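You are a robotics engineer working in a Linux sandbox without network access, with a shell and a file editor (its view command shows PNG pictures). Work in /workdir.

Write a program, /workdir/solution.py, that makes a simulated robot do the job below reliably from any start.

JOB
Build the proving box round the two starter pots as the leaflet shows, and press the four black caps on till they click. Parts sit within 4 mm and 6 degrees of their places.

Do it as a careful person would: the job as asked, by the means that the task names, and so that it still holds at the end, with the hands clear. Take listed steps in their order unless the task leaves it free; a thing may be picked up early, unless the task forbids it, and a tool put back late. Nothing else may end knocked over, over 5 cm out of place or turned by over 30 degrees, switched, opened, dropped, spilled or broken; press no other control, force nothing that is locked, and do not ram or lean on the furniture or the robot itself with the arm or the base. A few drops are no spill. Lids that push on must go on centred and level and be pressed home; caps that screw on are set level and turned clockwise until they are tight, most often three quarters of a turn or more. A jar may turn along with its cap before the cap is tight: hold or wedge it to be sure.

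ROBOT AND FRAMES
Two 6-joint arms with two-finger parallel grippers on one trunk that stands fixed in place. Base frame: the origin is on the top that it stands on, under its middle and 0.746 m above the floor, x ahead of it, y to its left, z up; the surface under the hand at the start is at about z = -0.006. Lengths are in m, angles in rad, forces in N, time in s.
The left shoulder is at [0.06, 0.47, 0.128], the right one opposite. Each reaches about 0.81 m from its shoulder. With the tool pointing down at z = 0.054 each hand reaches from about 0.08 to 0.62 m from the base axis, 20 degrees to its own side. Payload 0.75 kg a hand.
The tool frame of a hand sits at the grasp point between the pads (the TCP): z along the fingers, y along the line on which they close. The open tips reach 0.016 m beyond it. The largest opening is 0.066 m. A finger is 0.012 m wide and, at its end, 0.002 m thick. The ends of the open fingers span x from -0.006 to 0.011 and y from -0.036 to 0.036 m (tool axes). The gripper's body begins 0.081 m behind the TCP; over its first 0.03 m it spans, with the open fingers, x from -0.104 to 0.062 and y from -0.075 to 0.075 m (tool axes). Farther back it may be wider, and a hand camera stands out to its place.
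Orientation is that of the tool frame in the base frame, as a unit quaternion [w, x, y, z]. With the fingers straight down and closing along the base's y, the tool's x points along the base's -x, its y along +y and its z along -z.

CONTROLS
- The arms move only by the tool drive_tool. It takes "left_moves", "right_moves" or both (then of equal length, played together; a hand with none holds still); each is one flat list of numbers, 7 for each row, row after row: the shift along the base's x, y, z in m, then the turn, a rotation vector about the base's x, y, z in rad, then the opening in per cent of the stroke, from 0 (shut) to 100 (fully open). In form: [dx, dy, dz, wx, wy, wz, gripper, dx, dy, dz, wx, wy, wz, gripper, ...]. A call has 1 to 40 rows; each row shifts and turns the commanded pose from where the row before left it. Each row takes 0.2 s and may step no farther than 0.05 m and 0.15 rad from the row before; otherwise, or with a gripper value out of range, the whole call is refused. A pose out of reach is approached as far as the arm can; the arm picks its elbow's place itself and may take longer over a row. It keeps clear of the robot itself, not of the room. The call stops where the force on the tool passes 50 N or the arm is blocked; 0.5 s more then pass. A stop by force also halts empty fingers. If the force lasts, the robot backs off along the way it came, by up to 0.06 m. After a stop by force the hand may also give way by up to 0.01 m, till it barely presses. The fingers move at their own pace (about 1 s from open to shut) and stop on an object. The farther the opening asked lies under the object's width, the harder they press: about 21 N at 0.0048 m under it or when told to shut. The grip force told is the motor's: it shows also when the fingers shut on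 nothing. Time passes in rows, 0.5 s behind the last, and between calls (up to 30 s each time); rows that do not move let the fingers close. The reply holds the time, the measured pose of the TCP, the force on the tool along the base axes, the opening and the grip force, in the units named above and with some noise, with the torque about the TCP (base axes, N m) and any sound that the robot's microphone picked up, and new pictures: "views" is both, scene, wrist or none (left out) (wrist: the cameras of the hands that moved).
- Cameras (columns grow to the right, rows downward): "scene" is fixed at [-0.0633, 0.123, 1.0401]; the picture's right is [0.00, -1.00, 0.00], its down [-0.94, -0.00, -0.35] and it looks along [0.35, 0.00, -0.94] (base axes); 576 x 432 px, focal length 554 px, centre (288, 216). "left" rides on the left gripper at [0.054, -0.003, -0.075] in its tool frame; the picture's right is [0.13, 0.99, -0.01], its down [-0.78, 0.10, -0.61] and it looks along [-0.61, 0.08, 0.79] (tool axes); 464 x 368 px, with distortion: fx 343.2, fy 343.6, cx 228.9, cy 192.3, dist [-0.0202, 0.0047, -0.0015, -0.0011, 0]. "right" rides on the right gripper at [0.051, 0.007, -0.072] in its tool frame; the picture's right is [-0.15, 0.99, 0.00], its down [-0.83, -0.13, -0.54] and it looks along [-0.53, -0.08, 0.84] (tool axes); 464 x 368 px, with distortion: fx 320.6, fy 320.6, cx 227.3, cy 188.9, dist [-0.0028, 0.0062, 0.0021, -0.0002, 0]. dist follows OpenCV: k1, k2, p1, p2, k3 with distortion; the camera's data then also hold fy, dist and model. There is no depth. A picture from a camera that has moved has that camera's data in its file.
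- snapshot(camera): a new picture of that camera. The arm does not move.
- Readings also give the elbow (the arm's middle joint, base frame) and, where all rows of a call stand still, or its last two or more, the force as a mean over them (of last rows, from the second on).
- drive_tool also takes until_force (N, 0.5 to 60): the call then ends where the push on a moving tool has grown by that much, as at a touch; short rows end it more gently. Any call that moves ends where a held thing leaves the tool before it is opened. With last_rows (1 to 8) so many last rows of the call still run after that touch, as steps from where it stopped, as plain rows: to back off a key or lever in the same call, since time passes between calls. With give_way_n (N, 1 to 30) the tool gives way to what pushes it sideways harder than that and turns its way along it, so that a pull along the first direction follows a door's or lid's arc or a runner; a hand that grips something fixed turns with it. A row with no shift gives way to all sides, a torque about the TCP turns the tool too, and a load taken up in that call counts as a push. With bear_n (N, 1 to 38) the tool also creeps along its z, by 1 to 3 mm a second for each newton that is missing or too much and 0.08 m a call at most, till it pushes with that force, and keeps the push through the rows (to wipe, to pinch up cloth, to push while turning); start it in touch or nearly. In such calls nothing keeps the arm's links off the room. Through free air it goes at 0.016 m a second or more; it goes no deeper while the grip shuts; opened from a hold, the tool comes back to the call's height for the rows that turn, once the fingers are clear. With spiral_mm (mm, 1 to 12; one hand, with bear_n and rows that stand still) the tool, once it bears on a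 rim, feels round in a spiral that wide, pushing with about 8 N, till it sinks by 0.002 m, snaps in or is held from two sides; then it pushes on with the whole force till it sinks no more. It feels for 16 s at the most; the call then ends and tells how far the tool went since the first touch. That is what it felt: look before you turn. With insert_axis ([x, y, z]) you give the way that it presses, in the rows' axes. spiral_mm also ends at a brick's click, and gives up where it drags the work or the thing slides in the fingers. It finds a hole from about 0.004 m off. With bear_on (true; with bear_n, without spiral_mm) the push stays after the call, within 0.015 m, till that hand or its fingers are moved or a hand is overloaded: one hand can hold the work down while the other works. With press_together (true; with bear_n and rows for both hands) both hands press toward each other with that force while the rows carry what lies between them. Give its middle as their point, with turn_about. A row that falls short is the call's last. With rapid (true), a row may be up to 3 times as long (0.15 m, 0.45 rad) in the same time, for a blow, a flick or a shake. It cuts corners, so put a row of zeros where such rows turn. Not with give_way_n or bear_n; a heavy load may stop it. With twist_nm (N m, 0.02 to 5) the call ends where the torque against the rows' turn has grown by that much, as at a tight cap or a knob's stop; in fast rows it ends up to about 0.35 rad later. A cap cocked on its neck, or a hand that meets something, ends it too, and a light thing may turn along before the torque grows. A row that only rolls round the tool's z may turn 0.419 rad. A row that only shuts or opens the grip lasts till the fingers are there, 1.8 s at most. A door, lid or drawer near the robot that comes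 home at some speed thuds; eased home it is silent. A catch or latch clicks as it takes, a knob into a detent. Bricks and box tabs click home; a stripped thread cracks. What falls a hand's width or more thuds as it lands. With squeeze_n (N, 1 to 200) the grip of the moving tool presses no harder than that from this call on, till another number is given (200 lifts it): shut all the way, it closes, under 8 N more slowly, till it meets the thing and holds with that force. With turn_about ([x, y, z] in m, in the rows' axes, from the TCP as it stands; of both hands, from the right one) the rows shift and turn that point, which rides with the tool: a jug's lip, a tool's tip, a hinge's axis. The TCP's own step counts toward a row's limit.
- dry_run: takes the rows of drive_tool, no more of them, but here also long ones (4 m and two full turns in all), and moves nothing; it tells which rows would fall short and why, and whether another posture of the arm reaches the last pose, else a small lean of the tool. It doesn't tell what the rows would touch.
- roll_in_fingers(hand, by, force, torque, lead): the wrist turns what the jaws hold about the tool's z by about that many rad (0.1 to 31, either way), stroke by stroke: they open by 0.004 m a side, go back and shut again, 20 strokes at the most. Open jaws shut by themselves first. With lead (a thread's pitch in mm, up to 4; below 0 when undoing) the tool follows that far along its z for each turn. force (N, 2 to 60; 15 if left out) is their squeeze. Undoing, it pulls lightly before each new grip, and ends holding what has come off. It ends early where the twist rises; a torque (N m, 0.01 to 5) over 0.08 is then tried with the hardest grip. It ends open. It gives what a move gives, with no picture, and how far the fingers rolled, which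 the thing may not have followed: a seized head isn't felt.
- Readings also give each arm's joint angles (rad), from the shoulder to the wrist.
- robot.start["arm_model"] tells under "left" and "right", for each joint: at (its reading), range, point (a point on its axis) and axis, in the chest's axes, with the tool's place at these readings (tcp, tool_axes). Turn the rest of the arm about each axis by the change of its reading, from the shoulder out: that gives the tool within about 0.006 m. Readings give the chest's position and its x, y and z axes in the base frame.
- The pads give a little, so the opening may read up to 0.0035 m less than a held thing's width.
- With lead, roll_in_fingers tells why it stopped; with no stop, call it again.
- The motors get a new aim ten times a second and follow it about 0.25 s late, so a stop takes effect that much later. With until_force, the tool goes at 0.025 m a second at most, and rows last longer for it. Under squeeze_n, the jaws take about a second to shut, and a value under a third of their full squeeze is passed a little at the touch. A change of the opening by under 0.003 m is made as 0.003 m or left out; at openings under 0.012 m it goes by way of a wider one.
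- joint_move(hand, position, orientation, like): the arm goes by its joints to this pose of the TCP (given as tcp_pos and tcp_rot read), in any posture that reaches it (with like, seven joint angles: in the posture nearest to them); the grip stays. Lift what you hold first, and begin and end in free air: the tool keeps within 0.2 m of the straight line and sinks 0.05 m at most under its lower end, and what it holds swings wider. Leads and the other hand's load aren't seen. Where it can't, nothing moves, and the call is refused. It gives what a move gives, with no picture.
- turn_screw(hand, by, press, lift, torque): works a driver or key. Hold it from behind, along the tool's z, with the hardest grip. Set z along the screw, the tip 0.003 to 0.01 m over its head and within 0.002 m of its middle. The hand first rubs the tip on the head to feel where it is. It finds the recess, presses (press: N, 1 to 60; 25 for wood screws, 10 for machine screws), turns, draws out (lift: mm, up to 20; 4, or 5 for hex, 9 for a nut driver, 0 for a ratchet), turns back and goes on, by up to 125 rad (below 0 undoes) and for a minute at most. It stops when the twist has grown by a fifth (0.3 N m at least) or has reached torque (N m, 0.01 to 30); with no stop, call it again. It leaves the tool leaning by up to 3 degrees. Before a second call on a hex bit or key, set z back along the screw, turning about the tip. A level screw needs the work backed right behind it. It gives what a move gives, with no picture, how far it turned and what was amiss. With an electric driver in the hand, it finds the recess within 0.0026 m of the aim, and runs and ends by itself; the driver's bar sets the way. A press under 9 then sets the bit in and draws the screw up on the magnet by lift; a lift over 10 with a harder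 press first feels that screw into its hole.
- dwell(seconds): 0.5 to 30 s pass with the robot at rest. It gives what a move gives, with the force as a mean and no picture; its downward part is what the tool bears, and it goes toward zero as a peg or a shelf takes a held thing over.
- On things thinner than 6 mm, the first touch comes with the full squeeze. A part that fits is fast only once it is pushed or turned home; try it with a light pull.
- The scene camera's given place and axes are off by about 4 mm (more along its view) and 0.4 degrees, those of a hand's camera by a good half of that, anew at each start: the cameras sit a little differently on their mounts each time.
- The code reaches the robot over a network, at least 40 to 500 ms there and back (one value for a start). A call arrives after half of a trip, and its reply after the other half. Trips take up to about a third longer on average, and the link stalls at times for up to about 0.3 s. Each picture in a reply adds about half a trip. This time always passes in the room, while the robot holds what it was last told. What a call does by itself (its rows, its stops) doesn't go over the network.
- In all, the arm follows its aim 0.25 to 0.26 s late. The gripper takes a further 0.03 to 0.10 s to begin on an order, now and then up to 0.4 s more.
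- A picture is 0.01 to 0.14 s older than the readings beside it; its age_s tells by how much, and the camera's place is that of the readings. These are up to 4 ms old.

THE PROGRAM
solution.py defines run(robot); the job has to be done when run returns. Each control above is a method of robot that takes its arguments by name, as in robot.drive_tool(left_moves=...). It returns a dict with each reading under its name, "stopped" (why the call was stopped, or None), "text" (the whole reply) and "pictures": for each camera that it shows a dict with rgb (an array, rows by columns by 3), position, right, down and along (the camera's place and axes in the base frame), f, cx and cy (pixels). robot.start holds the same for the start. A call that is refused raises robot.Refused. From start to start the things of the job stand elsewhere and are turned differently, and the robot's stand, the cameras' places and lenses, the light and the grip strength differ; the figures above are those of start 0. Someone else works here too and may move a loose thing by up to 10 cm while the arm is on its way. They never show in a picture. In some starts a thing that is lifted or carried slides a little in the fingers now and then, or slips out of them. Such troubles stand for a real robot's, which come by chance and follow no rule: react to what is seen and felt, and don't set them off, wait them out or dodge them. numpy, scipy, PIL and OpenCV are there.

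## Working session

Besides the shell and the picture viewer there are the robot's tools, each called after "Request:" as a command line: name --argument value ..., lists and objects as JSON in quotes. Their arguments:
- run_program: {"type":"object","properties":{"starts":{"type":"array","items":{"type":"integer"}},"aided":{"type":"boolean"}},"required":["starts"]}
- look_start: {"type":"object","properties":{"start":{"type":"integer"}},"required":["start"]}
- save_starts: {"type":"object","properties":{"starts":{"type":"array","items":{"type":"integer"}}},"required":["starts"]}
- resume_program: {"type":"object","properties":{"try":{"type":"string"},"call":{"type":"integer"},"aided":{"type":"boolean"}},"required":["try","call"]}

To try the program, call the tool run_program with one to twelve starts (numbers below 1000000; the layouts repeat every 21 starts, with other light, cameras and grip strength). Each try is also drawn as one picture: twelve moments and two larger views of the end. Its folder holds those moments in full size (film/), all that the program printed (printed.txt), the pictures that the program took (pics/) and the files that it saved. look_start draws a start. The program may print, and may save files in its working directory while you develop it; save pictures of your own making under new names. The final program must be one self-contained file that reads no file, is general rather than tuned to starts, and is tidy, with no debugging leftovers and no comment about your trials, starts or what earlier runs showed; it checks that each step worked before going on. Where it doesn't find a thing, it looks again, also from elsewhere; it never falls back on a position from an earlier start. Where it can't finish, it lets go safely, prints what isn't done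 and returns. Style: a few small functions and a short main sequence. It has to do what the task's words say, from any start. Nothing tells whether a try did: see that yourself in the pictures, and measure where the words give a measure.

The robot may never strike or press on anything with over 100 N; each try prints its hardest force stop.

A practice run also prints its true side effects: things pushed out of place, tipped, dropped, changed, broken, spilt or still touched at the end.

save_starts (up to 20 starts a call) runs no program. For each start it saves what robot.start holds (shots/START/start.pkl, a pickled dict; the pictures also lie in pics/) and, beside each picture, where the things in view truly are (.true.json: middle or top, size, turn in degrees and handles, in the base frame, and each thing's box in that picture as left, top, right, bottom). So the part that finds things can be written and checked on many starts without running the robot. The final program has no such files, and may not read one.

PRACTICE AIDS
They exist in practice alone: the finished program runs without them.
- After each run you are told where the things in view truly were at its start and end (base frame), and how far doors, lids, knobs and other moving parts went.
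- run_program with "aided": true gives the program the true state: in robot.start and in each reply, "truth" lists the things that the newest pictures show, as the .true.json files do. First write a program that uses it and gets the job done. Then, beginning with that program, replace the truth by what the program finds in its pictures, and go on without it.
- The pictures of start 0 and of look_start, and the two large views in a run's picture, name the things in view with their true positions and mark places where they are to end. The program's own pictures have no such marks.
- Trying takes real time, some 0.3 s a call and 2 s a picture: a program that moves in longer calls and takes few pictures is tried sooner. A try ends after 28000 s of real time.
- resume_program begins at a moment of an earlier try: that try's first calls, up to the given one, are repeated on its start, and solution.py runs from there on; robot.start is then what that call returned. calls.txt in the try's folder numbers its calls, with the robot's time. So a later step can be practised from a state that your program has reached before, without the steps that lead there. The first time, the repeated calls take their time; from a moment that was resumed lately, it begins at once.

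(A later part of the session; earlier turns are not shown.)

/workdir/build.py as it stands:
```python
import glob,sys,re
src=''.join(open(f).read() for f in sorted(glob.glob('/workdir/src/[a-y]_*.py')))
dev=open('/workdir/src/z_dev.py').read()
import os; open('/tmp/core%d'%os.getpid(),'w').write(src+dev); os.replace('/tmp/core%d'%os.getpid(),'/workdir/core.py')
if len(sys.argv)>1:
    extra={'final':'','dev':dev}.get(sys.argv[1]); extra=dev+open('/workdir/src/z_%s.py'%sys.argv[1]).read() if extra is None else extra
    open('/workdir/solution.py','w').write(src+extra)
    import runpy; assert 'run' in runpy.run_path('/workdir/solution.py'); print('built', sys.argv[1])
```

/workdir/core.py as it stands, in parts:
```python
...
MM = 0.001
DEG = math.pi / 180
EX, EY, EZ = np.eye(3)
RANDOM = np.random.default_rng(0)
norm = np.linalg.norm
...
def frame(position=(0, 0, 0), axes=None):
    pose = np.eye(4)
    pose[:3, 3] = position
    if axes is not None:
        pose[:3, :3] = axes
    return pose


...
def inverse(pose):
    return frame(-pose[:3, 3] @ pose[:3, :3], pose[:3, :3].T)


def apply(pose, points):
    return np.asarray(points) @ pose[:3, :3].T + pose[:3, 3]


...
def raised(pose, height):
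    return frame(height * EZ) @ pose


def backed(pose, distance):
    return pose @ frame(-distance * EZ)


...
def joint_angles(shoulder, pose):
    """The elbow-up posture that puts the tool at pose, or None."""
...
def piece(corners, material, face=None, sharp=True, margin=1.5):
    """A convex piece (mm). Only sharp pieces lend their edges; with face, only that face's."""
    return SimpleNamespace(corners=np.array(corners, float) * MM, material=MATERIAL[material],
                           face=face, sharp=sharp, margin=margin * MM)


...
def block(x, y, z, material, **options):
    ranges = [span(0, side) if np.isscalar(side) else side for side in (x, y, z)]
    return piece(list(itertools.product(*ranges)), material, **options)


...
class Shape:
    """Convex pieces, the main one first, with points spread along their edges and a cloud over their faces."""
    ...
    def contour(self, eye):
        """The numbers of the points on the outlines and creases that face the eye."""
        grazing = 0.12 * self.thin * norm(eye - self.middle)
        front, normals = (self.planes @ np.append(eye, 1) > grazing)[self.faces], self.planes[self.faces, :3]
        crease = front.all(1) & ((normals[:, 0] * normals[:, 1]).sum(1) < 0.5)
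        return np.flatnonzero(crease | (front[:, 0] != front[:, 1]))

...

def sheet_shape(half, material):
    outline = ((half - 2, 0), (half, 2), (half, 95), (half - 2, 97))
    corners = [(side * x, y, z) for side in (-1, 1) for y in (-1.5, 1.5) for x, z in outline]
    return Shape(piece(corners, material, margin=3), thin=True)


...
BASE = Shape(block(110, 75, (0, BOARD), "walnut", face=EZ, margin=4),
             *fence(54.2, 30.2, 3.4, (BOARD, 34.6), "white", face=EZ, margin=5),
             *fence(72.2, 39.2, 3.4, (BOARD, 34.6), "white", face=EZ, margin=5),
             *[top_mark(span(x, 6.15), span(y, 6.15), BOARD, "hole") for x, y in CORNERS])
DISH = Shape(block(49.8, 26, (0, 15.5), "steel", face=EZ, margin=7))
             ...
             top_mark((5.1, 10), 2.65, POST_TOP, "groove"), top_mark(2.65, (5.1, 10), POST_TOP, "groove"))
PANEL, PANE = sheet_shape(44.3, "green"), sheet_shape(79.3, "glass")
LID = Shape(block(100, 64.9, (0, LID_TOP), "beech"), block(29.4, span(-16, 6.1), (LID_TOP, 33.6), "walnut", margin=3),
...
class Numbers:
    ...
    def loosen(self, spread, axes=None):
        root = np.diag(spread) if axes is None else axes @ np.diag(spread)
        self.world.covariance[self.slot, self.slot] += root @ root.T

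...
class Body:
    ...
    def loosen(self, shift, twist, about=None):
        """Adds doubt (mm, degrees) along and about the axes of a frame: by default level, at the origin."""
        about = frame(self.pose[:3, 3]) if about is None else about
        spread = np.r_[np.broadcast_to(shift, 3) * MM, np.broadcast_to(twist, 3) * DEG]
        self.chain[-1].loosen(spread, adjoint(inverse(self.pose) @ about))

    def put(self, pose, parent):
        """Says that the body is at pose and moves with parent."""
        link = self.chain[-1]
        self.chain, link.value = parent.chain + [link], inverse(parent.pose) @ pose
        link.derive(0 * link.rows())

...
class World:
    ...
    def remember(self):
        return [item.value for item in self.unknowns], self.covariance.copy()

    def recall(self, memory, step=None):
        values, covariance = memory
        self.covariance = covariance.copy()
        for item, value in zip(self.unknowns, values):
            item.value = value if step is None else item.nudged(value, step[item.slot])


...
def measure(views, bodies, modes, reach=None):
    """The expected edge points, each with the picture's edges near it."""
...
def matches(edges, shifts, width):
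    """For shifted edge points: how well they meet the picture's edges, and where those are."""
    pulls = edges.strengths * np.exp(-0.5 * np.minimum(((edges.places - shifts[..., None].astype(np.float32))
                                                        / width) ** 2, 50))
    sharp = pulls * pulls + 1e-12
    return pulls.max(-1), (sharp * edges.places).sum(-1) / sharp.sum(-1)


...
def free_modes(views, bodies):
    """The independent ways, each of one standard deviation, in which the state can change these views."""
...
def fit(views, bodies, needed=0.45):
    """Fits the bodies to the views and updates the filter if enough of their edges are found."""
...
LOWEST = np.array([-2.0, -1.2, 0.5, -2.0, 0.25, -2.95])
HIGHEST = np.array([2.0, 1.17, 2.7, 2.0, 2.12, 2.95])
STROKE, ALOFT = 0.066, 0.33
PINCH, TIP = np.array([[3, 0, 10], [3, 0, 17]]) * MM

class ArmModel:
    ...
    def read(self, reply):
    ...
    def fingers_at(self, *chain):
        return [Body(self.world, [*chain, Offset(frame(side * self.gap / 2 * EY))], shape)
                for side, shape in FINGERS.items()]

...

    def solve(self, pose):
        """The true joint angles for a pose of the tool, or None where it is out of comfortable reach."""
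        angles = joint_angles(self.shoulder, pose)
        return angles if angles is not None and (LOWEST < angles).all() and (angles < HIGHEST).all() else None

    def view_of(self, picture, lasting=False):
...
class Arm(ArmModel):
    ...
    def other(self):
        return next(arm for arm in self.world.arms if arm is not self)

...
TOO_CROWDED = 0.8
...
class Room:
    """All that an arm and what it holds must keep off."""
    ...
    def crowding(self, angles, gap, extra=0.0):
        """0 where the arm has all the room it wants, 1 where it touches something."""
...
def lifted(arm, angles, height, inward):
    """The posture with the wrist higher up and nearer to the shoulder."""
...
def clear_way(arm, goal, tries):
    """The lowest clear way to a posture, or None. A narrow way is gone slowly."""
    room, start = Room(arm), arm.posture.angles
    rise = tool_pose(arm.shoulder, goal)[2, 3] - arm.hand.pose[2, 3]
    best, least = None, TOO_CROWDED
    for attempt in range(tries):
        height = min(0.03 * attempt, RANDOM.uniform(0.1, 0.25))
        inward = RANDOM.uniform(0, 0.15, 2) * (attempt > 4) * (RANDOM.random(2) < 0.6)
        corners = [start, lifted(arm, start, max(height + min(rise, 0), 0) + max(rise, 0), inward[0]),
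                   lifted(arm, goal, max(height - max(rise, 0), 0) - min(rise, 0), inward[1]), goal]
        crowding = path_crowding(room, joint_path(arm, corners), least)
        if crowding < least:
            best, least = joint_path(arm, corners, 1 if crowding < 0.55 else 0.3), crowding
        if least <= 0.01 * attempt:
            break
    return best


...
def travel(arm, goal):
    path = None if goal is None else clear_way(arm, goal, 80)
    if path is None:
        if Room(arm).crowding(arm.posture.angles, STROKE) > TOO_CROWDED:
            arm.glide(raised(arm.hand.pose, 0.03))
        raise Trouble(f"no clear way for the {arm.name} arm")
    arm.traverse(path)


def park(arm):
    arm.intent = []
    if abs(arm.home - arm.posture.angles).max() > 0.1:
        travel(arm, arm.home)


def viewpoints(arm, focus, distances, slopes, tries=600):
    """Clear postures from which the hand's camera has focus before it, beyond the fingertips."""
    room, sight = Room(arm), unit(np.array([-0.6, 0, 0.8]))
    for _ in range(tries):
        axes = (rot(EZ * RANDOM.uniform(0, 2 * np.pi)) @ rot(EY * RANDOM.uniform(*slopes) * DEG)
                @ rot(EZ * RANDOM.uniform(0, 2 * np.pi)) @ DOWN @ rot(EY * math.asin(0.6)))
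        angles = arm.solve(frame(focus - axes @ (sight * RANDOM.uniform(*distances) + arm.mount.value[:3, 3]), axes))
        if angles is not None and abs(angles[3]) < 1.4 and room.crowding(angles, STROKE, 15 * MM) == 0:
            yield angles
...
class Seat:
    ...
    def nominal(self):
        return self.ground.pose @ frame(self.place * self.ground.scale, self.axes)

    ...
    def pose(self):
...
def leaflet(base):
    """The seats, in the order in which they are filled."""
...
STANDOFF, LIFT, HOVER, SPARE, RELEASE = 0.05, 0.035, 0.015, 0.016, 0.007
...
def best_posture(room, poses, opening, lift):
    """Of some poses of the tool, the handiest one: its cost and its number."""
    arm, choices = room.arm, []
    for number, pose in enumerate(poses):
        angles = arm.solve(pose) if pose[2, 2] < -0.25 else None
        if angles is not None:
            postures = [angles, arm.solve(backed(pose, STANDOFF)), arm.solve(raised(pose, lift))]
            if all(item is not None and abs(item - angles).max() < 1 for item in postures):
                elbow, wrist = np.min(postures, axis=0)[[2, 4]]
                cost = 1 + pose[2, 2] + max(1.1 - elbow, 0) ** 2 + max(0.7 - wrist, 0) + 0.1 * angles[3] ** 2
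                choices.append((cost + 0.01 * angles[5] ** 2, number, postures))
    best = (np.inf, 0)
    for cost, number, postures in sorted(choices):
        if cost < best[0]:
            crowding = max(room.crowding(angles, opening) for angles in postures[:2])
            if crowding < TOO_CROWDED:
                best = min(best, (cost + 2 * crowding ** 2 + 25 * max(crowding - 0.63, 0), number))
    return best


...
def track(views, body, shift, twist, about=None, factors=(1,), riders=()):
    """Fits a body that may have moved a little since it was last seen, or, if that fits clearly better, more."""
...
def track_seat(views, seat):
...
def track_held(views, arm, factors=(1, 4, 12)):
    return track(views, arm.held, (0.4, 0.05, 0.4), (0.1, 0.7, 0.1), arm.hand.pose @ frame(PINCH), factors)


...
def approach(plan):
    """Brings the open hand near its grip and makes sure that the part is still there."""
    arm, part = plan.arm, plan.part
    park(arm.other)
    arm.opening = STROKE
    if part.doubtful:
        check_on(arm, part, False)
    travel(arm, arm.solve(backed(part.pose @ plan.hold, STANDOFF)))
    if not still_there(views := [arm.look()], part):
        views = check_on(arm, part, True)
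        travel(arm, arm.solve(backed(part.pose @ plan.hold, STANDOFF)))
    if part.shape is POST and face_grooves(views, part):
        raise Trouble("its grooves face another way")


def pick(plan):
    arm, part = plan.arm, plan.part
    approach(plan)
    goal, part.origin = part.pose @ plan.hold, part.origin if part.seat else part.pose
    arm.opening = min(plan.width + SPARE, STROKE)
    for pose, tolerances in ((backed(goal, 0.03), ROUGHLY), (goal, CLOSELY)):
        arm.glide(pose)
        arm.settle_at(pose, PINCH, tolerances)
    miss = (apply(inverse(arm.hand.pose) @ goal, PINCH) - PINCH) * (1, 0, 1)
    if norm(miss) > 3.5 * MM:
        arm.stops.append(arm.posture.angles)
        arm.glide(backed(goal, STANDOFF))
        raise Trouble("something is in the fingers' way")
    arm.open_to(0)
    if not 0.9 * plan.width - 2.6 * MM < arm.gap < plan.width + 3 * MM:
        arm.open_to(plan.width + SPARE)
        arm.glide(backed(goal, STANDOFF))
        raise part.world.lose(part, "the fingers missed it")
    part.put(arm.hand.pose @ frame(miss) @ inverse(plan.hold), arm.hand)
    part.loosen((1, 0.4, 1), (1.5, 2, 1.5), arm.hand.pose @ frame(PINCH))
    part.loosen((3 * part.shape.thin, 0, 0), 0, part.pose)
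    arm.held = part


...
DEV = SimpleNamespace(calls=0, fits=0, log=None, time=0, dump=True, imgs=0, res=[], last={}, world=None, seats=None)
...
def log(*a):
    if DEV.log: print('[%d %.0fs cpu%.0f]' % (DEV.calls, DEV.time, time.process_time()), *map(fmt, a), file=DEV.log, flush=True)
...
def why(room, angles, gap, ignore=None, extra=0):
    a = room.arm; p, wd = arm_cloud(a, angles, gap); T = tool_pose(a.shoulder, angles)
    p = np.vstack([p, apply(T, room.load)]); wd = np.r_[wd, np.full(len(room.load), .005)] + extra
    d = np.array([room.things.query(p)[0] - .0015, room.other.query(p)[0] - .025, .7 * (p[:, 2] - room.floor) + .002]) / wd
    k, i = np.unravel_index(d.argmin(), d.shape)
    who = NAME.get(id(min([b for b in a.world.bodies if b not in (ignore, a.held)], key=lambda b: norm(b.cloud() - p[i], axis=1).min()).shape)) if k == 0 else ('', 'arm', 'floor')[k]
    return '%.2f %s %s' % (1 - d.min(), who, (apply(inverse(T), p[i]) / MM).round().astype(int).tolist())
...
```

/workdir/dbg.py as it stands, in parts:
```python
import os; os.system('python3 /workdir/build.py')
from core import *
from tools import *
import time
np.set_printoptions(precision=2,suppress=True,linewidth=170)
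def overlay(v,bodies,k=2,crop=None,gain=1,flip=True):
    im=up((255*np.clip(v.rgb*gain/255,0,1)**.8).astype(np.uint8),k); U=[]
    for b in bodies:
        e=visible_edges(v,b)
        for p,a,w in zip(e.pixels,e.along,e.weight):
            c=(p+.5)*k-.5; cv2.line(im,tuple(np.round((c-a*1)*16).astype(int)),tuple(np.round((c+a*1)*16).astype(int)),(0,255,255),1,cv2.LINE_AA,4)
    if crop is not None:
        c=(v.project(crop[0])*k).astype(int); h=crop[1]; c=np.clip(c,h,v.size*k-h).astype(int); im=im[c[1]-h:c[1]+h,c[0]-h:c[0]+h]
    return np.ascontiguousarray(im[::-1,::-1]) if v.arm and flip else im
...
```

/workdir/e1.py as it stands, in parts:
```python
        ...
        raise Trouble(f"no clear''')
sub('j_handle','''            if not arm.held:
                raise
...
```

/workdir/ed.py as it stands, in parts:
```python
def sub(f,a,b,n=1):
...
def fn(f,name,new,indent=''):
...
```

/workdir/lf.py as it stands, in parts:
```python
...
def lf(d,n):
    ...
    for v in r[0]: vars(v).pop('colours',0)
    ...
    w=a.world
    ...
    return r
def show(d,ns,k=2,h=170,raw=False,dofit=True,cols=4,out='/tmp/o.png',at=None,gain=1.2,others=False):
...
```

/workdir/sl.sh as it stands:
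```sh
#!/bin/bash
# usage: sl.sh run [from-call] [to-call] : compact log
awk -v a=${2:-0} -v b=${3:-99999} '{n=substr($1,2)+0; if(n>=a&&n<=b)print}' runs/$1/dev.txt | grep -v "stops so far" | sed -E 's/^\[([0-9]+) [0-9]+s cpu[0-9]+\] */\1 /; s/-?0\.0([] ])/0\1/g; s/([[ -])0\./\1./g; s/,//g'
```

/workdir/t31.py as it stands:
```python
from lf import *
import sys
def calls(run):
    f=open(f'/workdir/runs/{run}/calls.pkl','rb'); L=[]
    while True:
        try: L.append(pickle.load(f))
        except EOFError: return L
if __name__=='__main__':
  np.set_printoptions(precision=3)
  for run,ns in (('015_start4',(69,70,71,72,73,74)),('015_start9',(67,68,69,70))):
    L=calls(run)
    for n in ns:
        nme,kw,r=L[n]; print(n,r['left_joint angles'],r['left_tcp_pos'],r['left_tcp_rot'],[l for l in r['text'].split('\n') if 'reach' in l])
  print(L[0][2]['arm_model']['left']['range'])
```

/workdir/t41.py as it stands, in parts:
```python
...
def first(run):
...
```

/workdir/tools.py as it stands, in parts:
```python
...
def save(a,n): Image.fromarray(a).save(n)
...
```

View /tmp/o.png

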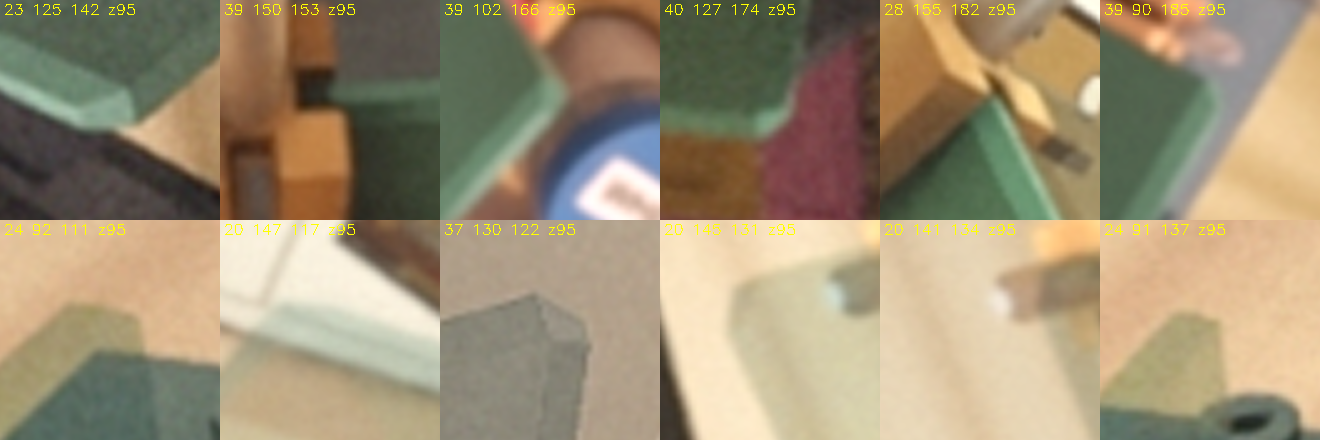

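```bash
cd /workdir; cat > t59.py <<'E'
from t31 import *
import re,glob,copy,multiprocessing as mp
from scipy.optimize import minimize
np.set_printoptions(precision=2)
def episodes(kind):
    for f in sorted(sum([glob.glob(f'runs/{r}_start*/dev.txt') for r in RUNS],[])):
        ep=None
        for l in open(f):
            c=int(l[1:].split()[0]) if l[0]=='[' else 0
            if m:=re.search(r'PLAN (.*) (left|right) [\d.]+ lean',l): name=m[1]; ep=None
            if 'picked' in l and name.endswith(kind): ep=[]
            if ep is None: continue
            if m:=re.search(r'fit#(\d+) (\w+)',l): ep.append((c,m[2],int(m[1])))
            if ' hover ' in l: ep.append((c,'hover',0))
            if 'MISSED' in l or 'entered' in l: ep.append((c,'res','entered' in l))
            if 'TROUBLE' in l: ep=None
            if 'entered' in l: yield f[5:-8],name,ep; ep=None
def play(a):
    run,name,ep=a; C=calls(run); w=None; out=[]; sup=[]
    for c,kind,n in ep:
        if kind not in('hover','res'): V,B,ar,kw=lf(run,n)
        if w is None:
            w,part=B.world,B; arm=[x for x in w.arms if x.held][0]
            base=[b for b in w.bodies if b.shape is BASE][0]; seats=leaflet(base)
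            for b in w.bodies:
                if b.seat: b.seat=[s for s in seats if s.name==b.seat.name][0]; b.seat.part=b
            seat=[s for s in seats if s.name==name][0]
            prior(arm,part,seat)
        for x in w.arms: x.read(C[c][2])
        if kind=='hover':
            ends=apply(part.pose,np.array([(-1,0,0),(1,0,0)])*(part.shape.high[0]-2*MM)*part.scale); n_=seat.nominal[:3,1]*np.sign(seat.nominal[:3,1]@(seat.nominal[:3,3]-base.pose[:3,3]))
            g=[apply(s.part.pose@inverse(s.nominal)@base.pose,np.array(p)*MM*base.scale) for s,p in seat.guides]
            e=[(ends[norm(ends-p,axis=1).argmin()]-p)@n_/MM for p in g]
            T=inverse(arm.hand.pose)@part.pose; m=T[:3,1]*np.sign(T[1,1])
            row=[*e,(T[:3,3]-PINCH)@m/MM,-m[2]/DEG,-m[0]/DEG,arm.name=='right',np.sign(arm.hand.pose[:3,1]@n_),len(out),np.mean(sup)]
        elif kind=='res': out.append(row+[n])
        else:
            W=[]
            for v in V:
                x=[x for x in w.arms if x.name==v.arm.name][0]; v=copy.copy(v)
                v.world,v.chain,v.arm,v.fingers=w,[x.posture,x.slack,x.mount],x,x.fingers_at(x.posture,x.slack); v.robot=v.fingers+x.other.limbs; W.append(v)
            if kind=='BASE': core.track_seat(W,seat)
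            else: core.track_held(W,arm,ar[3]); sup.append(DEV.res[0].support)
    return out
def prior(arm,part,seat): pass
def reshape(t,flat,b,inset,H=97,hs=(44.3,79.3)):
    for S,half,mat in((PANEL,hs[0],'green'),(PANE,hs[1],'glass')):
        vars(S).update(vars(Shape(piece([(sx*x,sy*y,z) for sx in(-1,1) for sy in(-1,1) for x,y,z in((half-inset,flat,0),(half,t,b),(half,t,H-b),(half-inset,flat,H))],mat,margin=3),thin=True)))
def graze(g):
    def contour(self, eye):
        front, normals = (self.planes @ np.append(eye, 1) > g * self.thin * norm(eye - self.middle))[self.faces], self.planes[self.faces, :3]
        return np.flatnonzero(front.all(1) & ((normals[:, 0] * normals[:, 1]).sum(1) < 0.5) | (front[:, 0] != front[:, 1]))
    Shape.contour=contour
def score(A):
    def nll(p):
        b,s,h=p[0],abs(p[1])+.05,1.4
        P=np.clip(ndtr((h-A[:,:2].max(1)+b)/s)-ndtr((-h-A[:,:2].min(1)+b)/s),.03,.97)
        return -np.log(np.where(A[:,-1]>0,P,1-P)).sum()
    r=minimize(nll,(0,1),method='Nelder-Mead'); return r.x,r.fun
RUNS=('015','017','018')
def go(kind,tag):
    with mp.Pool(2) as P: A=np.array(sum(P.map(play,list(episodes(kind)),1),[]),float)
    np.save(f'/tmp/A_{kind}_{tag}.npy',A); F=A[A[:,7]==0]; e=abs(A[:,:2]).max(1)
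    print(tag,kind,len(A),'bias,sd,nll',*score(A),'sup %.3f'%F[:,8].mean(),'| miss',*['%d/%d'%((A[s,-1]==0).sum(),s.sum()) for a,b in((0,.5),(.5,.8),(.8,1.2),(1.2,9)) for s in [(e>=a)&(e<b)]])
    print('   ',*[f'{F[F[:,5]==k,2:5].mean(0)} {F[F[:,5]==k,2:5].std(0)}' for k in(0,1)],flush=True)
if __name__=='__main__': exec(sys.argv[1])
E
export OMP_NUM_THREADS=1; time python3 t59.py "go('panel','old'); reshape(2,.7,3,2); go('panel','bevel'); graze(.015); go('panel','graze')"
```

```text
old panel 94 bias,sd,nll [0.24 1.58] 67.60077321989182 sup 0.696 | miss 29/55 9/20 4/11 3/8
    [0.06 0.36 0.15] [0.21 0.75 0.37] [ 0.02 -0.28 -0.02] [0.24 0.42 0.37]
bevel panel 94 bias,sd,nll [0.24 0.83] 56.59659671457025 sup 0.674 | miss 0/7 7/22 13/29 25/36
    [-0.    0.17 -0.24] [0.48 0.48 0.3 ] [ 0.03 -0.03  0.12] [0.1  0.33 0.13]
graze panel 94 bias,sd,nll [0.19 0.83] 57.57795508427599 sup 0.701 | miss 1/12 4/17 17/30 23/35
    [ 0.01  0.13 -0.26] [0.11 0.46 0.09] [-0.    0.01  0.16] [0.09 0.3  0.14]
real	1m39.370s
user	2m52.695s
sys	0m3.216s
```

```bash
cd /workdir && cat >> t59.py <<'E'
E
python3 - <<'E'
s=open('/workdir/t59.py').read()
s=s.replace("def prior(arm,part,seat): pass","""PRIOR=None
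def prior(arm,part,seat):
    if PRIOR is not None:
        part.put(part.pose,arm.hand); part.loosen((1,PRIOR[0],1),(PRIOR[1],2,PRIOR[2]),arm.hand.pose@frame(PINCH)); part.loosen((3,0,0),0,part.pose)
def held(a,b): core.track_held=lambda views,arm,factors: track(views, arm.held, (0.4, a, 0.4), (b, 0.7, b), arm.hand.pose @ frame(PINCH), factors)""")
open('/workdir/t59.py','w').write(s)
E
export OMP_NUM_THREADS=1; time python3 t59.py "
graze(.015)
for p in((2,.4,3,2),(2,1,3,2),(2,.7,4,2),(2,.7,2.2,2),(2,.7,3,1.3),(2,.7,3,2,97.6),(2,.7,3,2,96.5),(2,.7,3,2,97,(44.6,79.6)),(1.85,.7,3,2)): reshape(*p); go('panel',str(p))
reshape(2,.7,3,2)
for PRIOR in((.1,.4,.3),(.1,.15,.15)): go('panel',str(PRIOR))
held(.02,.03); go('panel','held')
"
```

```text
(2, 0.4, 3, 2) panel 94 bias,sd,nll [0.18 0.74] 55.44531439706333 sup 0.675 | miss 1/6 3/16 9/23 32/49
    [-0.01  0.13 -0.35] [0.26 0.45 0.2 ] [ 0.07 -0.03  0.25] [0.19 0.38 0.2 ]
(2, 1, 3, 2) panel 94 bias,sd,nll [0.22 0.96] 58.28587335591613 sup 0.732 | miss 2/13 7/28 19/28 17/25
    [ 0.04  0.12 -0.24] [0.06 0.51 0.09] [-0.04  0.02  0.12] [0.06 0.25 0.14]
(2, 0.7, 4, 2) panel 94 bias,sd,nll [0.13 0.74] 55.733266209226585 sup 0.698 | miss 1/6 2/14 15/33 27/41
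    [ 0.05  0.08 -0.3 ] [0.1  0.47 0.09] [-0.02  0.03  0.18] [0.08 0.31 0.15]
(2, 0.7, 2.2, 2) panel 94 bias,sd,nll [0.31 1.03] 59.780612770144586 sup 0.777 | miss 2/17 9/24 16/28 18/25
    [ 0.01  0.19 -0.21] [0.13 0.5  0.15] [ 0.03 -0.1   0.14] [0.13 0.31 0.18]
(2, 0.7, 3, 1.3) panel 94 bias,sd,nll [0.21 0.83] 57.26432784222163 sup 0.696 | miss 1/13 4/17 16/29 24/35
    [ 0.01  0.13 -0.26] [0.11 0.46 0.09] [-0.01  0.    0.17] [0.09 0.3  0.14]
(2, 0.7, 3, 2, 97.6) panel 94 bias,sd,nll [0.29 1.14] 61.74622983512642 sup 0.701 | miss 6/20 10/28 12/22 17/24
    [-0.    0.2  -0.19] [0.12 0.51 0.12] [-0.   -0.06  0.12] [0.1  0.32 0.16]
(2, 0.7, 3, 2, 96.5) panel 94 bias,sd,nll [0.1  0.69] 53.886995355081744 sup 0.697 | miss 1/6 2/11 7/22 35/55
    [ 0.02  0.08 -0.32] [0.11 0.44 0.1 ] [-0.    0.05  0.2 ] [0.08 0.39 0.14]
(2, 0.7, 3, 2, 97, (44.6, 79.6)) panel 94 bias,sd,nll [0.23 0.82] 57.291465239627385 sup 0.688 | miss 1/13 5/19 15/31 24/31
    [ 0.02  0.15 -0.26] [0.11 0.45 0.1 ] [-0.02 -0.01  0.16] [0.11 0.33 0.17]
(1.85, 0.7, 3, 2) panel 94 bias,sd,nll [0.12 0.77] 55.962294813581785 sup 0.691 | miss 1/8 0/15 19/34 25/37
    [ 0.01  0.07 -0.26] [0.11 0.49 0.09] [-0.02  0.08  0.14] [0.11 0.31 0.17]
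(0.1, 0.4, 0.3) panel 94 bias,sd,nll [0.21 0.81] 56.84806472069111 sup 0.700 | miss 1/11 4/18 16/31 24/34
    [ 0.01  0.14 -0.22] [0.08 0.45 0.08] [-0.    0.01  0.15] [0.06 0.27 0.13]
(0.1, 0.15, 0.15) panel 94 bias,sd,nll [0.21 0.84] 57.297615446001586 sup 0.697 | miss 1/12 4/18 15/30 25/34
    [ 0.01  0.13 -0.2 ] [0.08 0.42 0.09] [-0.01  0.01  0.13] [0.06 0.22 0.11]
held panel 94 bias,sd,nll [0.15 0.91] 57.967380077254795 sup 0.694 | miss 1/10 4/20 14/27 26/37
    [ 0.01  0.12 -0.15] [0.08 0.37 0.08] [-0.01  0.01  0.09] [0.05 0.16 0.08]
real	6m1.984s
user	11m6.411s
sys	0m8.107s
```

```bash
cd /workdir && export OMP_NUM_THREADS=1; time python3 t59.py "
go('pane','old')
graze(.015); PRIOR=(.1,.35,.25)
for p in((2,.7,3,2),(2,.7,3,2,96.3),(2,.8,2.5,2,97.6)): reshape(*p); go('pane',str(p))
graze(.12);reshape(2,.7,3,2); go('pane','g12');graze(.015)
for p in((2,.9,3,2,96.4,(44.1,79.3)),(2,.9,3,2,96,(44.1,79.3)),(2,.9,3,2,95.5,(44.1,79.3)),(2,.8,2,2,96.2,(44.1,79.3))): reshape(*p); go('panel',str(p))
"
```

```text
old pane 72 bias,sd,nll [0.71 0.89] 43.34018364523557 sup 0.605 | miss 17/54 3/10 1/2 4/6
    [-0.05  0.05 -0.14] [0.22 1.05 0.31] [ 0.16 -0.04  0.14] [0.47 0.56 0.22]
(2, 0.7, 3, 2) pane 72 bias,sd,nll [-0.27  0.69] 40.998352662480215 sup 0.568 | miss 1/11 0/10 5/11 19/40
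    [ 0.07 -0.2  -0.25] [0.1  0.52 0.2 ] [ 0.04 -0.07  0.07] [0.23 0.34 0.24]
(2, 0.7, 3, 2, 96.3) pane 72 bias,sd,nll [-0.5   0.71] 43.268278641912694 sup 0.566 | miss 1/8 1/10 3/9 20/45
    [ 0.09 -0.23 -0.32] [0.1  0.47 0.17] [ 0.02 -0.06  0.07] [0.19 0.4  0.25]
(2, 0.8, 2.5, 2, 97.6) pane 72 bias,sd,nll [-0.08  0.72] 39.79944466482803 sup 0.569 | miss 2/19 3/12 5/13 15/28
    [-0.   -0.11 -0.16] [0.12 0.62 0.22] [ 0.06 -0.1   0.08] [0.22 0.42 0.25]
g12 pane 72 bias,sd,nll [-0.24  0.77] 43.66359486100028 sup 0.545 | miss 1/8 1/11 7/15 16/38
    [ 0.06 -0.2  -0.21] [0.13 0.51 0.24] [-0.02 -0.06  0.07] [0.29 0.38 0.27]
(2, 0.9, 3, 2, 96.4, (44.1, 79.3)) panel 94 bias,sd,nll [0.1  0.68] 53.665951631583056 sup 0.724 | miss 1/5 2/12 7/24 35/53
    [ 0.04  0.06 -0.28] [0.05 0.47 0.08] [-0.03  0.07  0.15] [0.04 0.32 0.12]
(2, 0.9, 3, 2, 96, (44.1, 79.3)) panel 94 bias,sd,nll [0.04 0.79] 55.23578708735508 sup 0.720 | miss 1/3 2/9 5/20 37/62
    [ 0.04  0.01 -0.31] [0.04 0.48 0.09] [-0.03  0.11  0.17] [0.05 0.41 0.11]
(2, 0.9, 3, 2, 95.5, (44.1, 79.3)) panel 94 bias,sd,nll [-0.01  1.05] 61.361248376087445 sup 0.708 | miss 1/3 1/7 4/18 39/66
    [ 0.05 -0.03 -0.36] [0.05 0.48 0.12] [-0.03  0.15  0.21] [0.07 0.53 0.13]
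(2, 0.8, 2, 2, 96.2, (44.1, 79.3)) panel 94 bias,sd,nll [0.14 0.69] 54.22700173420047 sup 0.773 | miss 1/7 3/15 8/23 33/49
    [ 0.01  0.11 -0.24] [0.09 0.45 0.13] [-0.    0.02  0.14] [0.06 0.28 0.12]
real	4m40.926s
user	8m40.928s
sys	0m7.035s
```

```bash
cd /workdir && cat ed.py && python3 - <<'E'
from ed import *
fn('b_shapes','sheet_shape','''def sheet_shape(half, height, material):
    outline = np.array([(half - 2, 0.9, 0), (half, 2, 3), (half, 2, height - 3), (half - 2, 0.9, height)])
    corners = np.vstack([outline * (x, y, 1) for x in (-1, 1) for y in (-1, 1)])
    return Shape(piece(corners, material, margin=3), thin=True)
''')
sub('b_shapes','sheet_shape(44.3, "green"), sheet_shape(79.3, "glass")','sheet_shape(44.1, 96.4, "green"), sheet_shape(79.3, 97.6, "glass")')
sub('b_shapes','grazing = 0.12','grazing = 0.015')
sub('j_handle','''    part.loosen((1, 0.4, 1), (1.5, 2, 1.5), arm.hand.pose @ frame(PINCH))
''','''    play = 0.3 if part.shape.thin else 1.5
    part.loosen((1, 0.3 * play, 1), (play, 2, play), arm.hand.pose @ frame(PINCH))
''')
E
./sl.sh 018_start20 330 450 | grep -v "fit#\|watch\|slid\|settle\|hover\|dipped\|colour\|lined" | cut -c1-130;  ./sl.sh 018_start27 330 500 | grep  "PLAN\|TROUB\|over \w" | grep -v hover| cut -c1-130
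```

```text
def sub(f,a,b,n=1):
    p='/workdir/src/'+f+'.py'; s=open(p).read(); assert s.count(a)>=1,(f,a); assert n==0 or s.count(a)==n,(f,a,s.count(a)); open(p,'w').write(s.replace(a,b))
def fn(f,name,new,indent=''):
    "replace a def/class block"
    import re
    p='/workdir/src/'+f+'.py'; L=open(p).read().split('\n')
    i=[k for k,l in enumerate(L) if re.match(indent+r'(def|class) '+name+r'\b',l)]; assert len(i)==1,(name,i); i=i[0]; j=i+1
    while j<len(L) and (not L[j].strip() or L[j].startswith(indent+' ')): j+=1
    while not L[j-1].strip(): j-=1
    while L[i-1].startswith(indent+'@'): i-=1
    if not new:
        while i and not L[i-1].strip(): i-=1
    open(p,'w').write('\n'.join(L[:i]+(new.strip('\n').split('\n') if new else [])+L[j:]))
333 picked gap 2.9 of 4.0
339 over left end panel early 0
350 entered [.4 -.8 86.0][-1.3 1.0 .1]
362 FINAL left end panel ok [.2 0 -1.1][0 -.1 0] doubt .74
362 PLAN right end panel right 1.29 lean 45 [351.7 -207.9 3.1]
368 picked gap 2.9 of 4.0
370 TROUBLE it sits badly in the fingers @ bring_over<place<move<fill
372 TROUBLE it sits badly in the fingers @ bring_over<place<move<fill
378 over table early 0
392 entered [.5 -1.2 3.8][-.6 -.2 -.8]
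402 FINAL table ok [.9 -1.6 .6][.2 -2.2 .3] doubt .87
402 PLAN right end panel right 1.28 lean 45 [352.6 -209.4 3.8]
409 picked gap 2.9 of 4.0
411 TROUBLE it sits badly in the fingers @ bring_over<place<move<fill
413 TROUBLE it sits badly in the fingers @ bring_over<place<move<fill
419 over table early 0
430 MISSED [.7 1.5 19.0][.4 -1.6 -.2]
330 over right end panel early 0
351 PLAN left end panel right 1.24 lean 38 [397.4 -341.5 10.8]
359 TROUBLE it sits badly in the fingers @ bring_over<place<move<fill
361 TROUBLE it sits badly in the fingers @ bring_over<place<move<fill
367 over table early 0
397 PLAN left end panel right 1.23 lean 38 [397.2 -341.7 9.8]
405 TROUBLE it sits badly in the fingers @ bring_over<place<move<fill
407 TROUBLE it sits badly in the fingers @ bring_over<place<move<fill
412 over table early 0
444 PLAN left end panel right 1.23 lean 38 [397.8 -341.6 10.4]
452 TROUBLE it sits badly in the fingers @ bring_over<place<move<fill
454 TROUBLE it sits badly in the fingers @ bring_over<place<move<fill
460 over table early 0
```

```bash
cd /workdir && python3 build.py && python3 - <<'E'
from lf import *
import re
np.set_printoptions(precision=2)
for run,call,name in(('018_start20',370,'right end panel'),('018_start27',359,'left end panel')):
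    n=re.search(r'\[%d .*fit#(\d+)'%call,open(f'runs/{run}/dev.txt').read())[1]
    V,B,a,kw=lf(run,n); w=B.world; arm=[x for x in w.arms if x.held][0]
    base=[b for b in w.bodies if b.shape is BASE][0]; seat=[s for s in leaflet(base) if s.name==name][0]
    hold=inverse(B.pose)@arm.hand.pose; room=Room(arm,B)
    for al in B.alike:
        p=seat.nominal@al@hold
        for P in(p,backed(p,STANDOFF),raised(p,seat.entry+HOVER)):
            q=joint_angles(arm.shoulder,P); print(q, q is not None and why(room,q,.01,B))
E
```

```text
None False
None False
None False
[ 1.28  0.75  0.98 -0.8   1.34  1.56] 0.36 POST [24, 9, -50]
[ 1.35  0.71  0.94 -0.79  1.44  1.55] -0.30 POST [11, 6, 3]
[ 1.28  0.78  0.54 -0.77  1.63  1.27] -1.60 floor [231, -525, -63]
None False
None False
None False
[ 1.28  0.73  0.97 -0.64  1.25 -1.8 ] 0.37 POST [-18, -10, -38]
[ 1.34  0.66  0.95 -0.64  1.34 -1.8 ] -1.52 floor [-233, 495, -125]
[ 1.28  0.78  0.5  -0.6   1.58 -2.04] -1.48 floor [-300, 498, -88]
```

```bash
cd /workdir && python3 - <<'E'
from ed import *
sub('e_arm','''HIGHEST = np.array([2.0, 1.17, 2.7, 2.0, 2.12, 2.95])
''','''HIGHEST = np.array([2.0, 1.17, 2.7, 2.0, 2.12, 2.95])
RESERVE = np.array([0.1, 0.04, 0.14, 0.1, 0.06, 0.1])
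''')
fn('e_arm','solve','''    def solve(self, pose):
        """The true joint angles for a pose of the tool, or None. The last of their range is kept for a held part."""
        angles, reserve = joint_angles(self.shoulder, pose), RESERVE * bool(self.held)
        return angles if angles is not None and (np.maximum(LOWEST - angles, angles - HIGHEST) < reserve).all() else None
''','    ')
sub('i_moves','if crowding < TOO_CROWDED:','if crowding < TOO_CROWDED + 0.1 * bool(arm.held):')
sub('f_plan','''        corners = [start, lifted(arm, start, max(height + min(rise, 0), 0) + max(rise, 0), inward[0]),
                   lifted(arm, goal, max(height - max(rise, 0), 0) - min(rise, 0), inward[1]), goal]
''','''        aside = np.clip(start + RANDOM.normal(0, (0.3, 0.1, 0.1, 0.3, 0.3, 0.5)), LOWEST, HIGHEST) if attempt > 30 else start
        corners = [start, aside, lifted(arm, aside, max(height + min(rise, 0), 0) + max(rise, 0), inward[0]),
                   lifted(arm, goal, max(height - max(rise, 0), 0) - min(rise, 0), inward[1]), goal]
''')
sub('f_plan','clear_way(arm, goal, 80)','clear_way(arm, goal, 120)')
sub('f_plan','''        travel(arm, arm.home)
''','''        travel(arm, arm.home)


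def make_room(arm):
    """Parks the other arm; where this one stands in its way, this one goes first."""
    try:
        park(arm.other)
    except Trouble:
        park(arm)
        park(arm.other)
''')
sub('j_handle','park(arm.other)','make_room(arm)',0); sub('l_survey','park(arm.other)','make_room(arm)',0)
E
python3 build.py; ./sl.sh 018_start23 | grep -B6 -m1 "no clear" | cut -c1-140; ls runs/018_start23/fits/fill* | tail -30 | tr '\n' ' '; python3 - <<'E'
from lf import *
import time
S,_=lf('018_start23','end'); w=S[0].ground.world
import glob
n=max(int(f.split('fill')[1][:-4]) for f in glob.glob('runs/018_start23/fits/fill*'))
S,_=lf('018_start23','fill%d'%n); w=S[0].ground.world
for a in w.arms:
    print(a.name,a.hand.pose[:3,3]*1000,Room(a).crowding(a.posture.angles,a.gap),len(a.intent))
    for k in range(4):
        t=time.time(); p=clear_way(a,a.home,120); print(p is not None and (len(p),DEV.least),time.time()-t)
E
```

```text
664 fit#143 PANE l ok 46/15/1+ [0 0 .4] [-.1 0 0]
665 watch True [-209 -87 178] doubt .82
666 fit#144 BASE* l ok 68/206/2+ 68/205/2 [0 .1 0] [0 0 0]
666 fit#145 PANE l BAD 3/19/1 [0 0 0] [0 0 0]
666 FINAL front pane ok [0 .1 -.1][-.1 0 -.2] doubt .81
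666 PLAN back pane right .19 lean 15 [511.8 -301.5 7.0]
666 TROUBLE no clear way for the left arm @ travel<park<approach<pick<move
runs/018_start23/fits/fill242.pkl runs/018_start23/fits/fill285.pkl runs/018_start23/fits/fill377.pkl runs/018_start23/fits/fill399.pkl runs/018_start23/fits/fill422.pkl runs/018_start23/fits/fill449.pkl runs/018_start23/fits/fill473.pkl runs/018_start23/fits/fill514.pkl runs/018_start23/fits/fill543.pkl runs/018_start23/fits/fill576.pkl runs/018_start23/fits/fill627.pkl runs/018_start23/fits/fill666.pkl runs/018_start23/fits/fill67.pkl left [234.61  62.78 128.15] 0.0 0
(44, np.float64(0.1640933272023034)) 0.4945402145385742
(40, np.float64(0.1094517491543413)) 0.5831203460693359
(38, np.float64(0.0624703883236335)) 0.5692522525787354
(31, np.float64(0.31896493985440266)) 0.4832603931427002
right [270.86 -68.07 181.86] 0.0 0
(32, np.float64(0.007630811126669927)) 0.09659457206726074
(32, np.float64(0.007630811126669927)) 0.09701943397521973
(32, np.float64(0.007630811126669927)) 0.10198569297790527
(32, np.float64(0.007630811126669927)) 0.10210871696472168
```

```bash
cd /workdir; ./sl.sh 018_start23 60 110 | cut -c1-150 | grep -v "FOUND [^D]" | head -32; ./sl.sh 018_start40 70 125 | cut -c1-150 | grep -v "FOUND [^D]"; grep -h -A8 "PLAN water" runs/01[578]*/dev.txt | grep picked | awk '{printf "%.1f/%.0f ", $6-$8, $8}'
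```

```text
67 FOUND DISH  [56 33 30 27] [134.9 241.0 8.6]t2
67 BASE [332.5 -85.9 -2.9] -83.99 1.071
67 PLAN water dish left .35 lean 23 [134.8 240.5 -.1]
69 fit#1 DISH l ok 76/55/1+ [.1 -.2 -.4] [.3 -.2 .2]
69 colour .70
70 settle [0 -1.2 .9] -> [0 -1.2 .9] 0
72 settle [1.7 .2 -.5] -> [1.0 .2 -.6] 1
73 picked gap 57.8 of 55.7
75 fit#2 DISH l ok 65/57/2+ 67/57/1 67/57/1 [0 1.0 .7] [2.6 -.6 -.2]
78 watch True [180 17 235] doubt .88
80 fit#3 BASE* lr ok 89/279/3+ [.1 0 -.3] [0 0 0]
80 fit#4 DISH lr ok 44/102/2 56/103/2+ 53/103/2 [-.1 1.9 -1.3] [.5 -.6 -.3]
80 over water dish early 0
83 fit#5 BASE* lr ok 89/295/1+ [0 0 0] [0 0 0]
83 fit#6 DISH lr ok 51/103/1+ 62/104/3+ 64/104/1 [-.8 3.8 1.8] [1.5 .8 0]
83 lined doubt .41
92 settle [-.8 3.0 8.6] -> [.2 -.4 2.4] 9
92 hover [.4 .2 6.6][0 -.3 -.2]
93 dipped [1.2 1.1 4.4][.1 -.5 -.2] F[.5 -2.3 5.6] g57.8
93 MISSED [1.2 1.1 4.4][.1 -.5 -.2]
96 fit#7 BASE* lr ok 88/277/1+ [0 0 0] [0 0 0]
96 fit#8 DISH lr ok 61/103/2+ 67/104/1 67/103/1 [-.1 -.5 -.3] [-.8 .7 .1]
97 watch True [134 165 223] doubt .36
98 fit#9 BASE* r ok 85/157/1+ [.1 .1 -.1] [0 0 0]
98 fit#10 DISH r ok 10/23/1 28/24/2 73/26/3+ [.4 -5.9 7.6] [-.7 .5 -2.0]
99 watch True [180 -77 278] doubt 1.09
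100 fit#11 BASE* r ok 89/176/1+ [0 0 0] [0 0 0]
100 fit#12 DISH r ok 65/30/2+ 66/30/2 62/32/2 [-.4 .4 -.2] [.7 -1.0 -.8]
100 lined doubt .53
72 FOUND DISH  [64 41 34 23] [276.5 397.5 9.2]t2
72 BASE [340 26.3 -3.7] -98.00 .950
72 PLAN water dish left .02 lean 0 [276.9 397.6 1.0]
74 fit#1 DISH l ok 64/55/2+ 89/57/2+ [-.1 -2.1 4.8] [-.2 1.2 -.5]
74 colour .71
75 settle [-.2 -.2 .2] -> [-.2 -.2 .2] 0
77 settle [-1.6 .3 1.2] -> [.4 -.7 .6] 1
78 picked gap 49.0 of 49.4
79 TEXT stopped in row 7 (left hand): the held thing left the tool; the commanded pose is now the measured one
79 TROUBLE it slipped out of the fingers @ lose<heed<send<follow<glide
94 FOUND DISH  [63 36 34 13] [277.6 396.3 12.0]t3
94 BASE [340 26.3 -3.7] -98.00 .950
94 PLAN water dish left .03 lean 0 [278.0 396.1 4.6]
96 fit#2 DISH l ok 79/54/2+ [-.5 -.3 .3] [-.2 .1 -.1]
96 colour .70
97 settle [1.2 .2 -.2] -> [1.2 .2 -.2] 0
98 settle [-.3 0 -1.2] -> [-.3 0 -1.2] 0
99 picked gap 49.3 of 49.4
100 TEXT stopped in row 7 (left hand): the held thing left the tool; the commanded pose is now the measured one
100 TROUBLE it slipped out of the fingers @ lose<heed<send<follow<glide
113 FOUND DISH  [57 44 27 25] [276.2 396.0 12.5]t2
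113 BASE [340 26.2 -3.6] -98.00 .950
113 PLAN water dish left .03 lean 0 [276.4 395.9 5.2]
116 fit#3 DISH l ok 85/54/1+ [0 .1 .7] [.1 .1 .2]
116 colour .69
117 settle [-.9 .6 -.2] -> [-.9 .6 -.2] 0
118 settle [.1 .3 .1] -> [.1 .3 .1] 0
119 picked gap 49.0 of 49.4
121 fit#4 DISH l ok 75/57/1+ [0 -.1 -.3] [-1.4 .4 .5]
123 watch True [74 213 244] doubt .89
125 fit#5 BASE* lr ok 86/261/2+ [0 0 -.1] [0 0 0]
125 fit#6 DISH lr ok 68/74/3+ 66/73/2 65/73/1 [.1 .8 1.3] [1.1 -1.1 .2]
125 over water dish early 0
-0.3/53 -0.8/55 -1.0/52 -0.6/49 -1.0/49 -1.0/49 0.4/2 -0.6/50 -0.3/53 -0.9/50 0.4/2 0.6/2 -0.1/52 -0.8/49 -1.0/49 0.6/2 -0.7/52 0.0/53 2.1/56 -0.9/48 -0.5/49 -0.4/51 0.4/2 0.9/2 -0.4/49 -0.1/49 -0.4/49 
```

```bash
cd /workdir && python3 -c "
from lf import *
show('018_start23',[1,4,10,12,('018_start40',6),('018_start37',4),('018_start39',4),('018_start22',1)],k=2,h=170,cols=4)"
```

```text
(no output)
```

View /tmp/o.png

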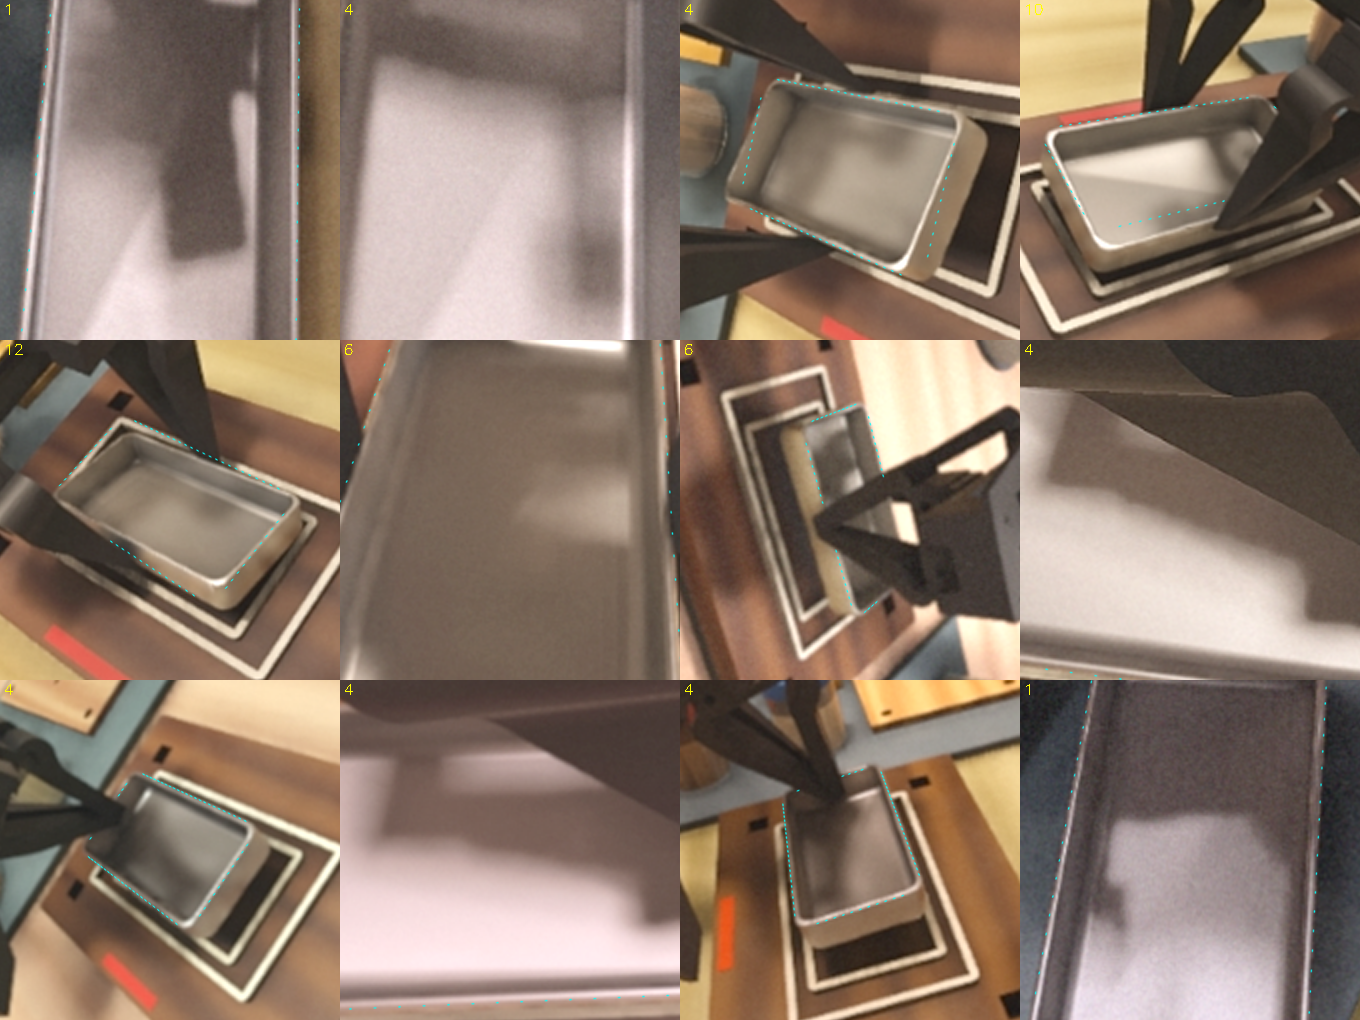

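```bash
cd /workdir && cat > t60.py <<'E'
from lf import *
import re,glob,sys
from scipy.optimize import least_squares
np.set_printoptions(precision=2)
L=[]
for f in sorted(glob.glob('runs/01[578]_start*/dev.txt')):
    if 'start23' in f: continue
    for m in list(re.finditer(r'fit#(\d+) DISH (lr|rl) ok',open(f).read()))[:2]:
        V,B,a,kw=lf(f[5:-8],m[1]); core.track(V,B,*a,**kw); L.append((V,B,B.world.remember()))
def ring(x,y,r,z): return [(sx*(x-r+r*math.cos(a)),sy*(y-r+r*math.sin(a)),z) for sx in(-1,1) for sy in(-1,1) for a in np.linspace(0,np.pi/2,4)]
def dish(hx,hy,r,H,i1,b,i2,wall=0):
    P=[piece(ring(hx,hy,r,H)+ring(hx-i1,hy-i1,r-i1,b)+ring(hx-i2,hy-i2,r-i2,0),'steel',margin=1)]
    if wall: P.append(block(hx-wall,hy-wall,(H-.2,H+.05),'jar',face=EZ,margin=6))
    vars(DISH).update(vars(Shape(*P)))
def ev(w=.7):
    S=[]
    for V,B,mem in L:
        B.world.recall(mem); B.loosen(.7,.7); r=fit(V,[B],0)
        e=measure(V[1:],[B],free_modes(V,[B]),5); S.append(matches(e,np.zeros(len(e.index)),w)[0]@e.weight/e.weight.sum())
    return np.mean(S)
if __name__=='__main__':
    print(len(L),ev())
    p=np.array([49.8,26,6,15.5,.5,2,2.5]); dish(*p); best=ev(); print(best)
    for st in(1,.5):
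      for k,d in enumerate((.4,.3,1.5,1,.5,1,1)):
        for s in(1,-1):
            moved=0
            while True:
                q=p.copy(); q[k]+=s*d*st
                if q.min()<-.6 or q[5]<=0 or q[6]>=q[2]: break
                dish(*q); e=ev()
                if e>best+.001: best,p,moved=e,q,1
                else: break
            if moved: break
      print(p,best,flush=True)
E
time python3 t60.py
```

```text
46 0.6247063138095609
0.6022431696790197
[50.6 26.6  7.5 16.5  1.   1.   2.5] 0.6608339018393699
[50.8 26.6  7.5 16.5  1.   1.   2.5] 0.6629557637937911
real	0m57.284s
user	0m56.245s
sys	0m0.312s
```

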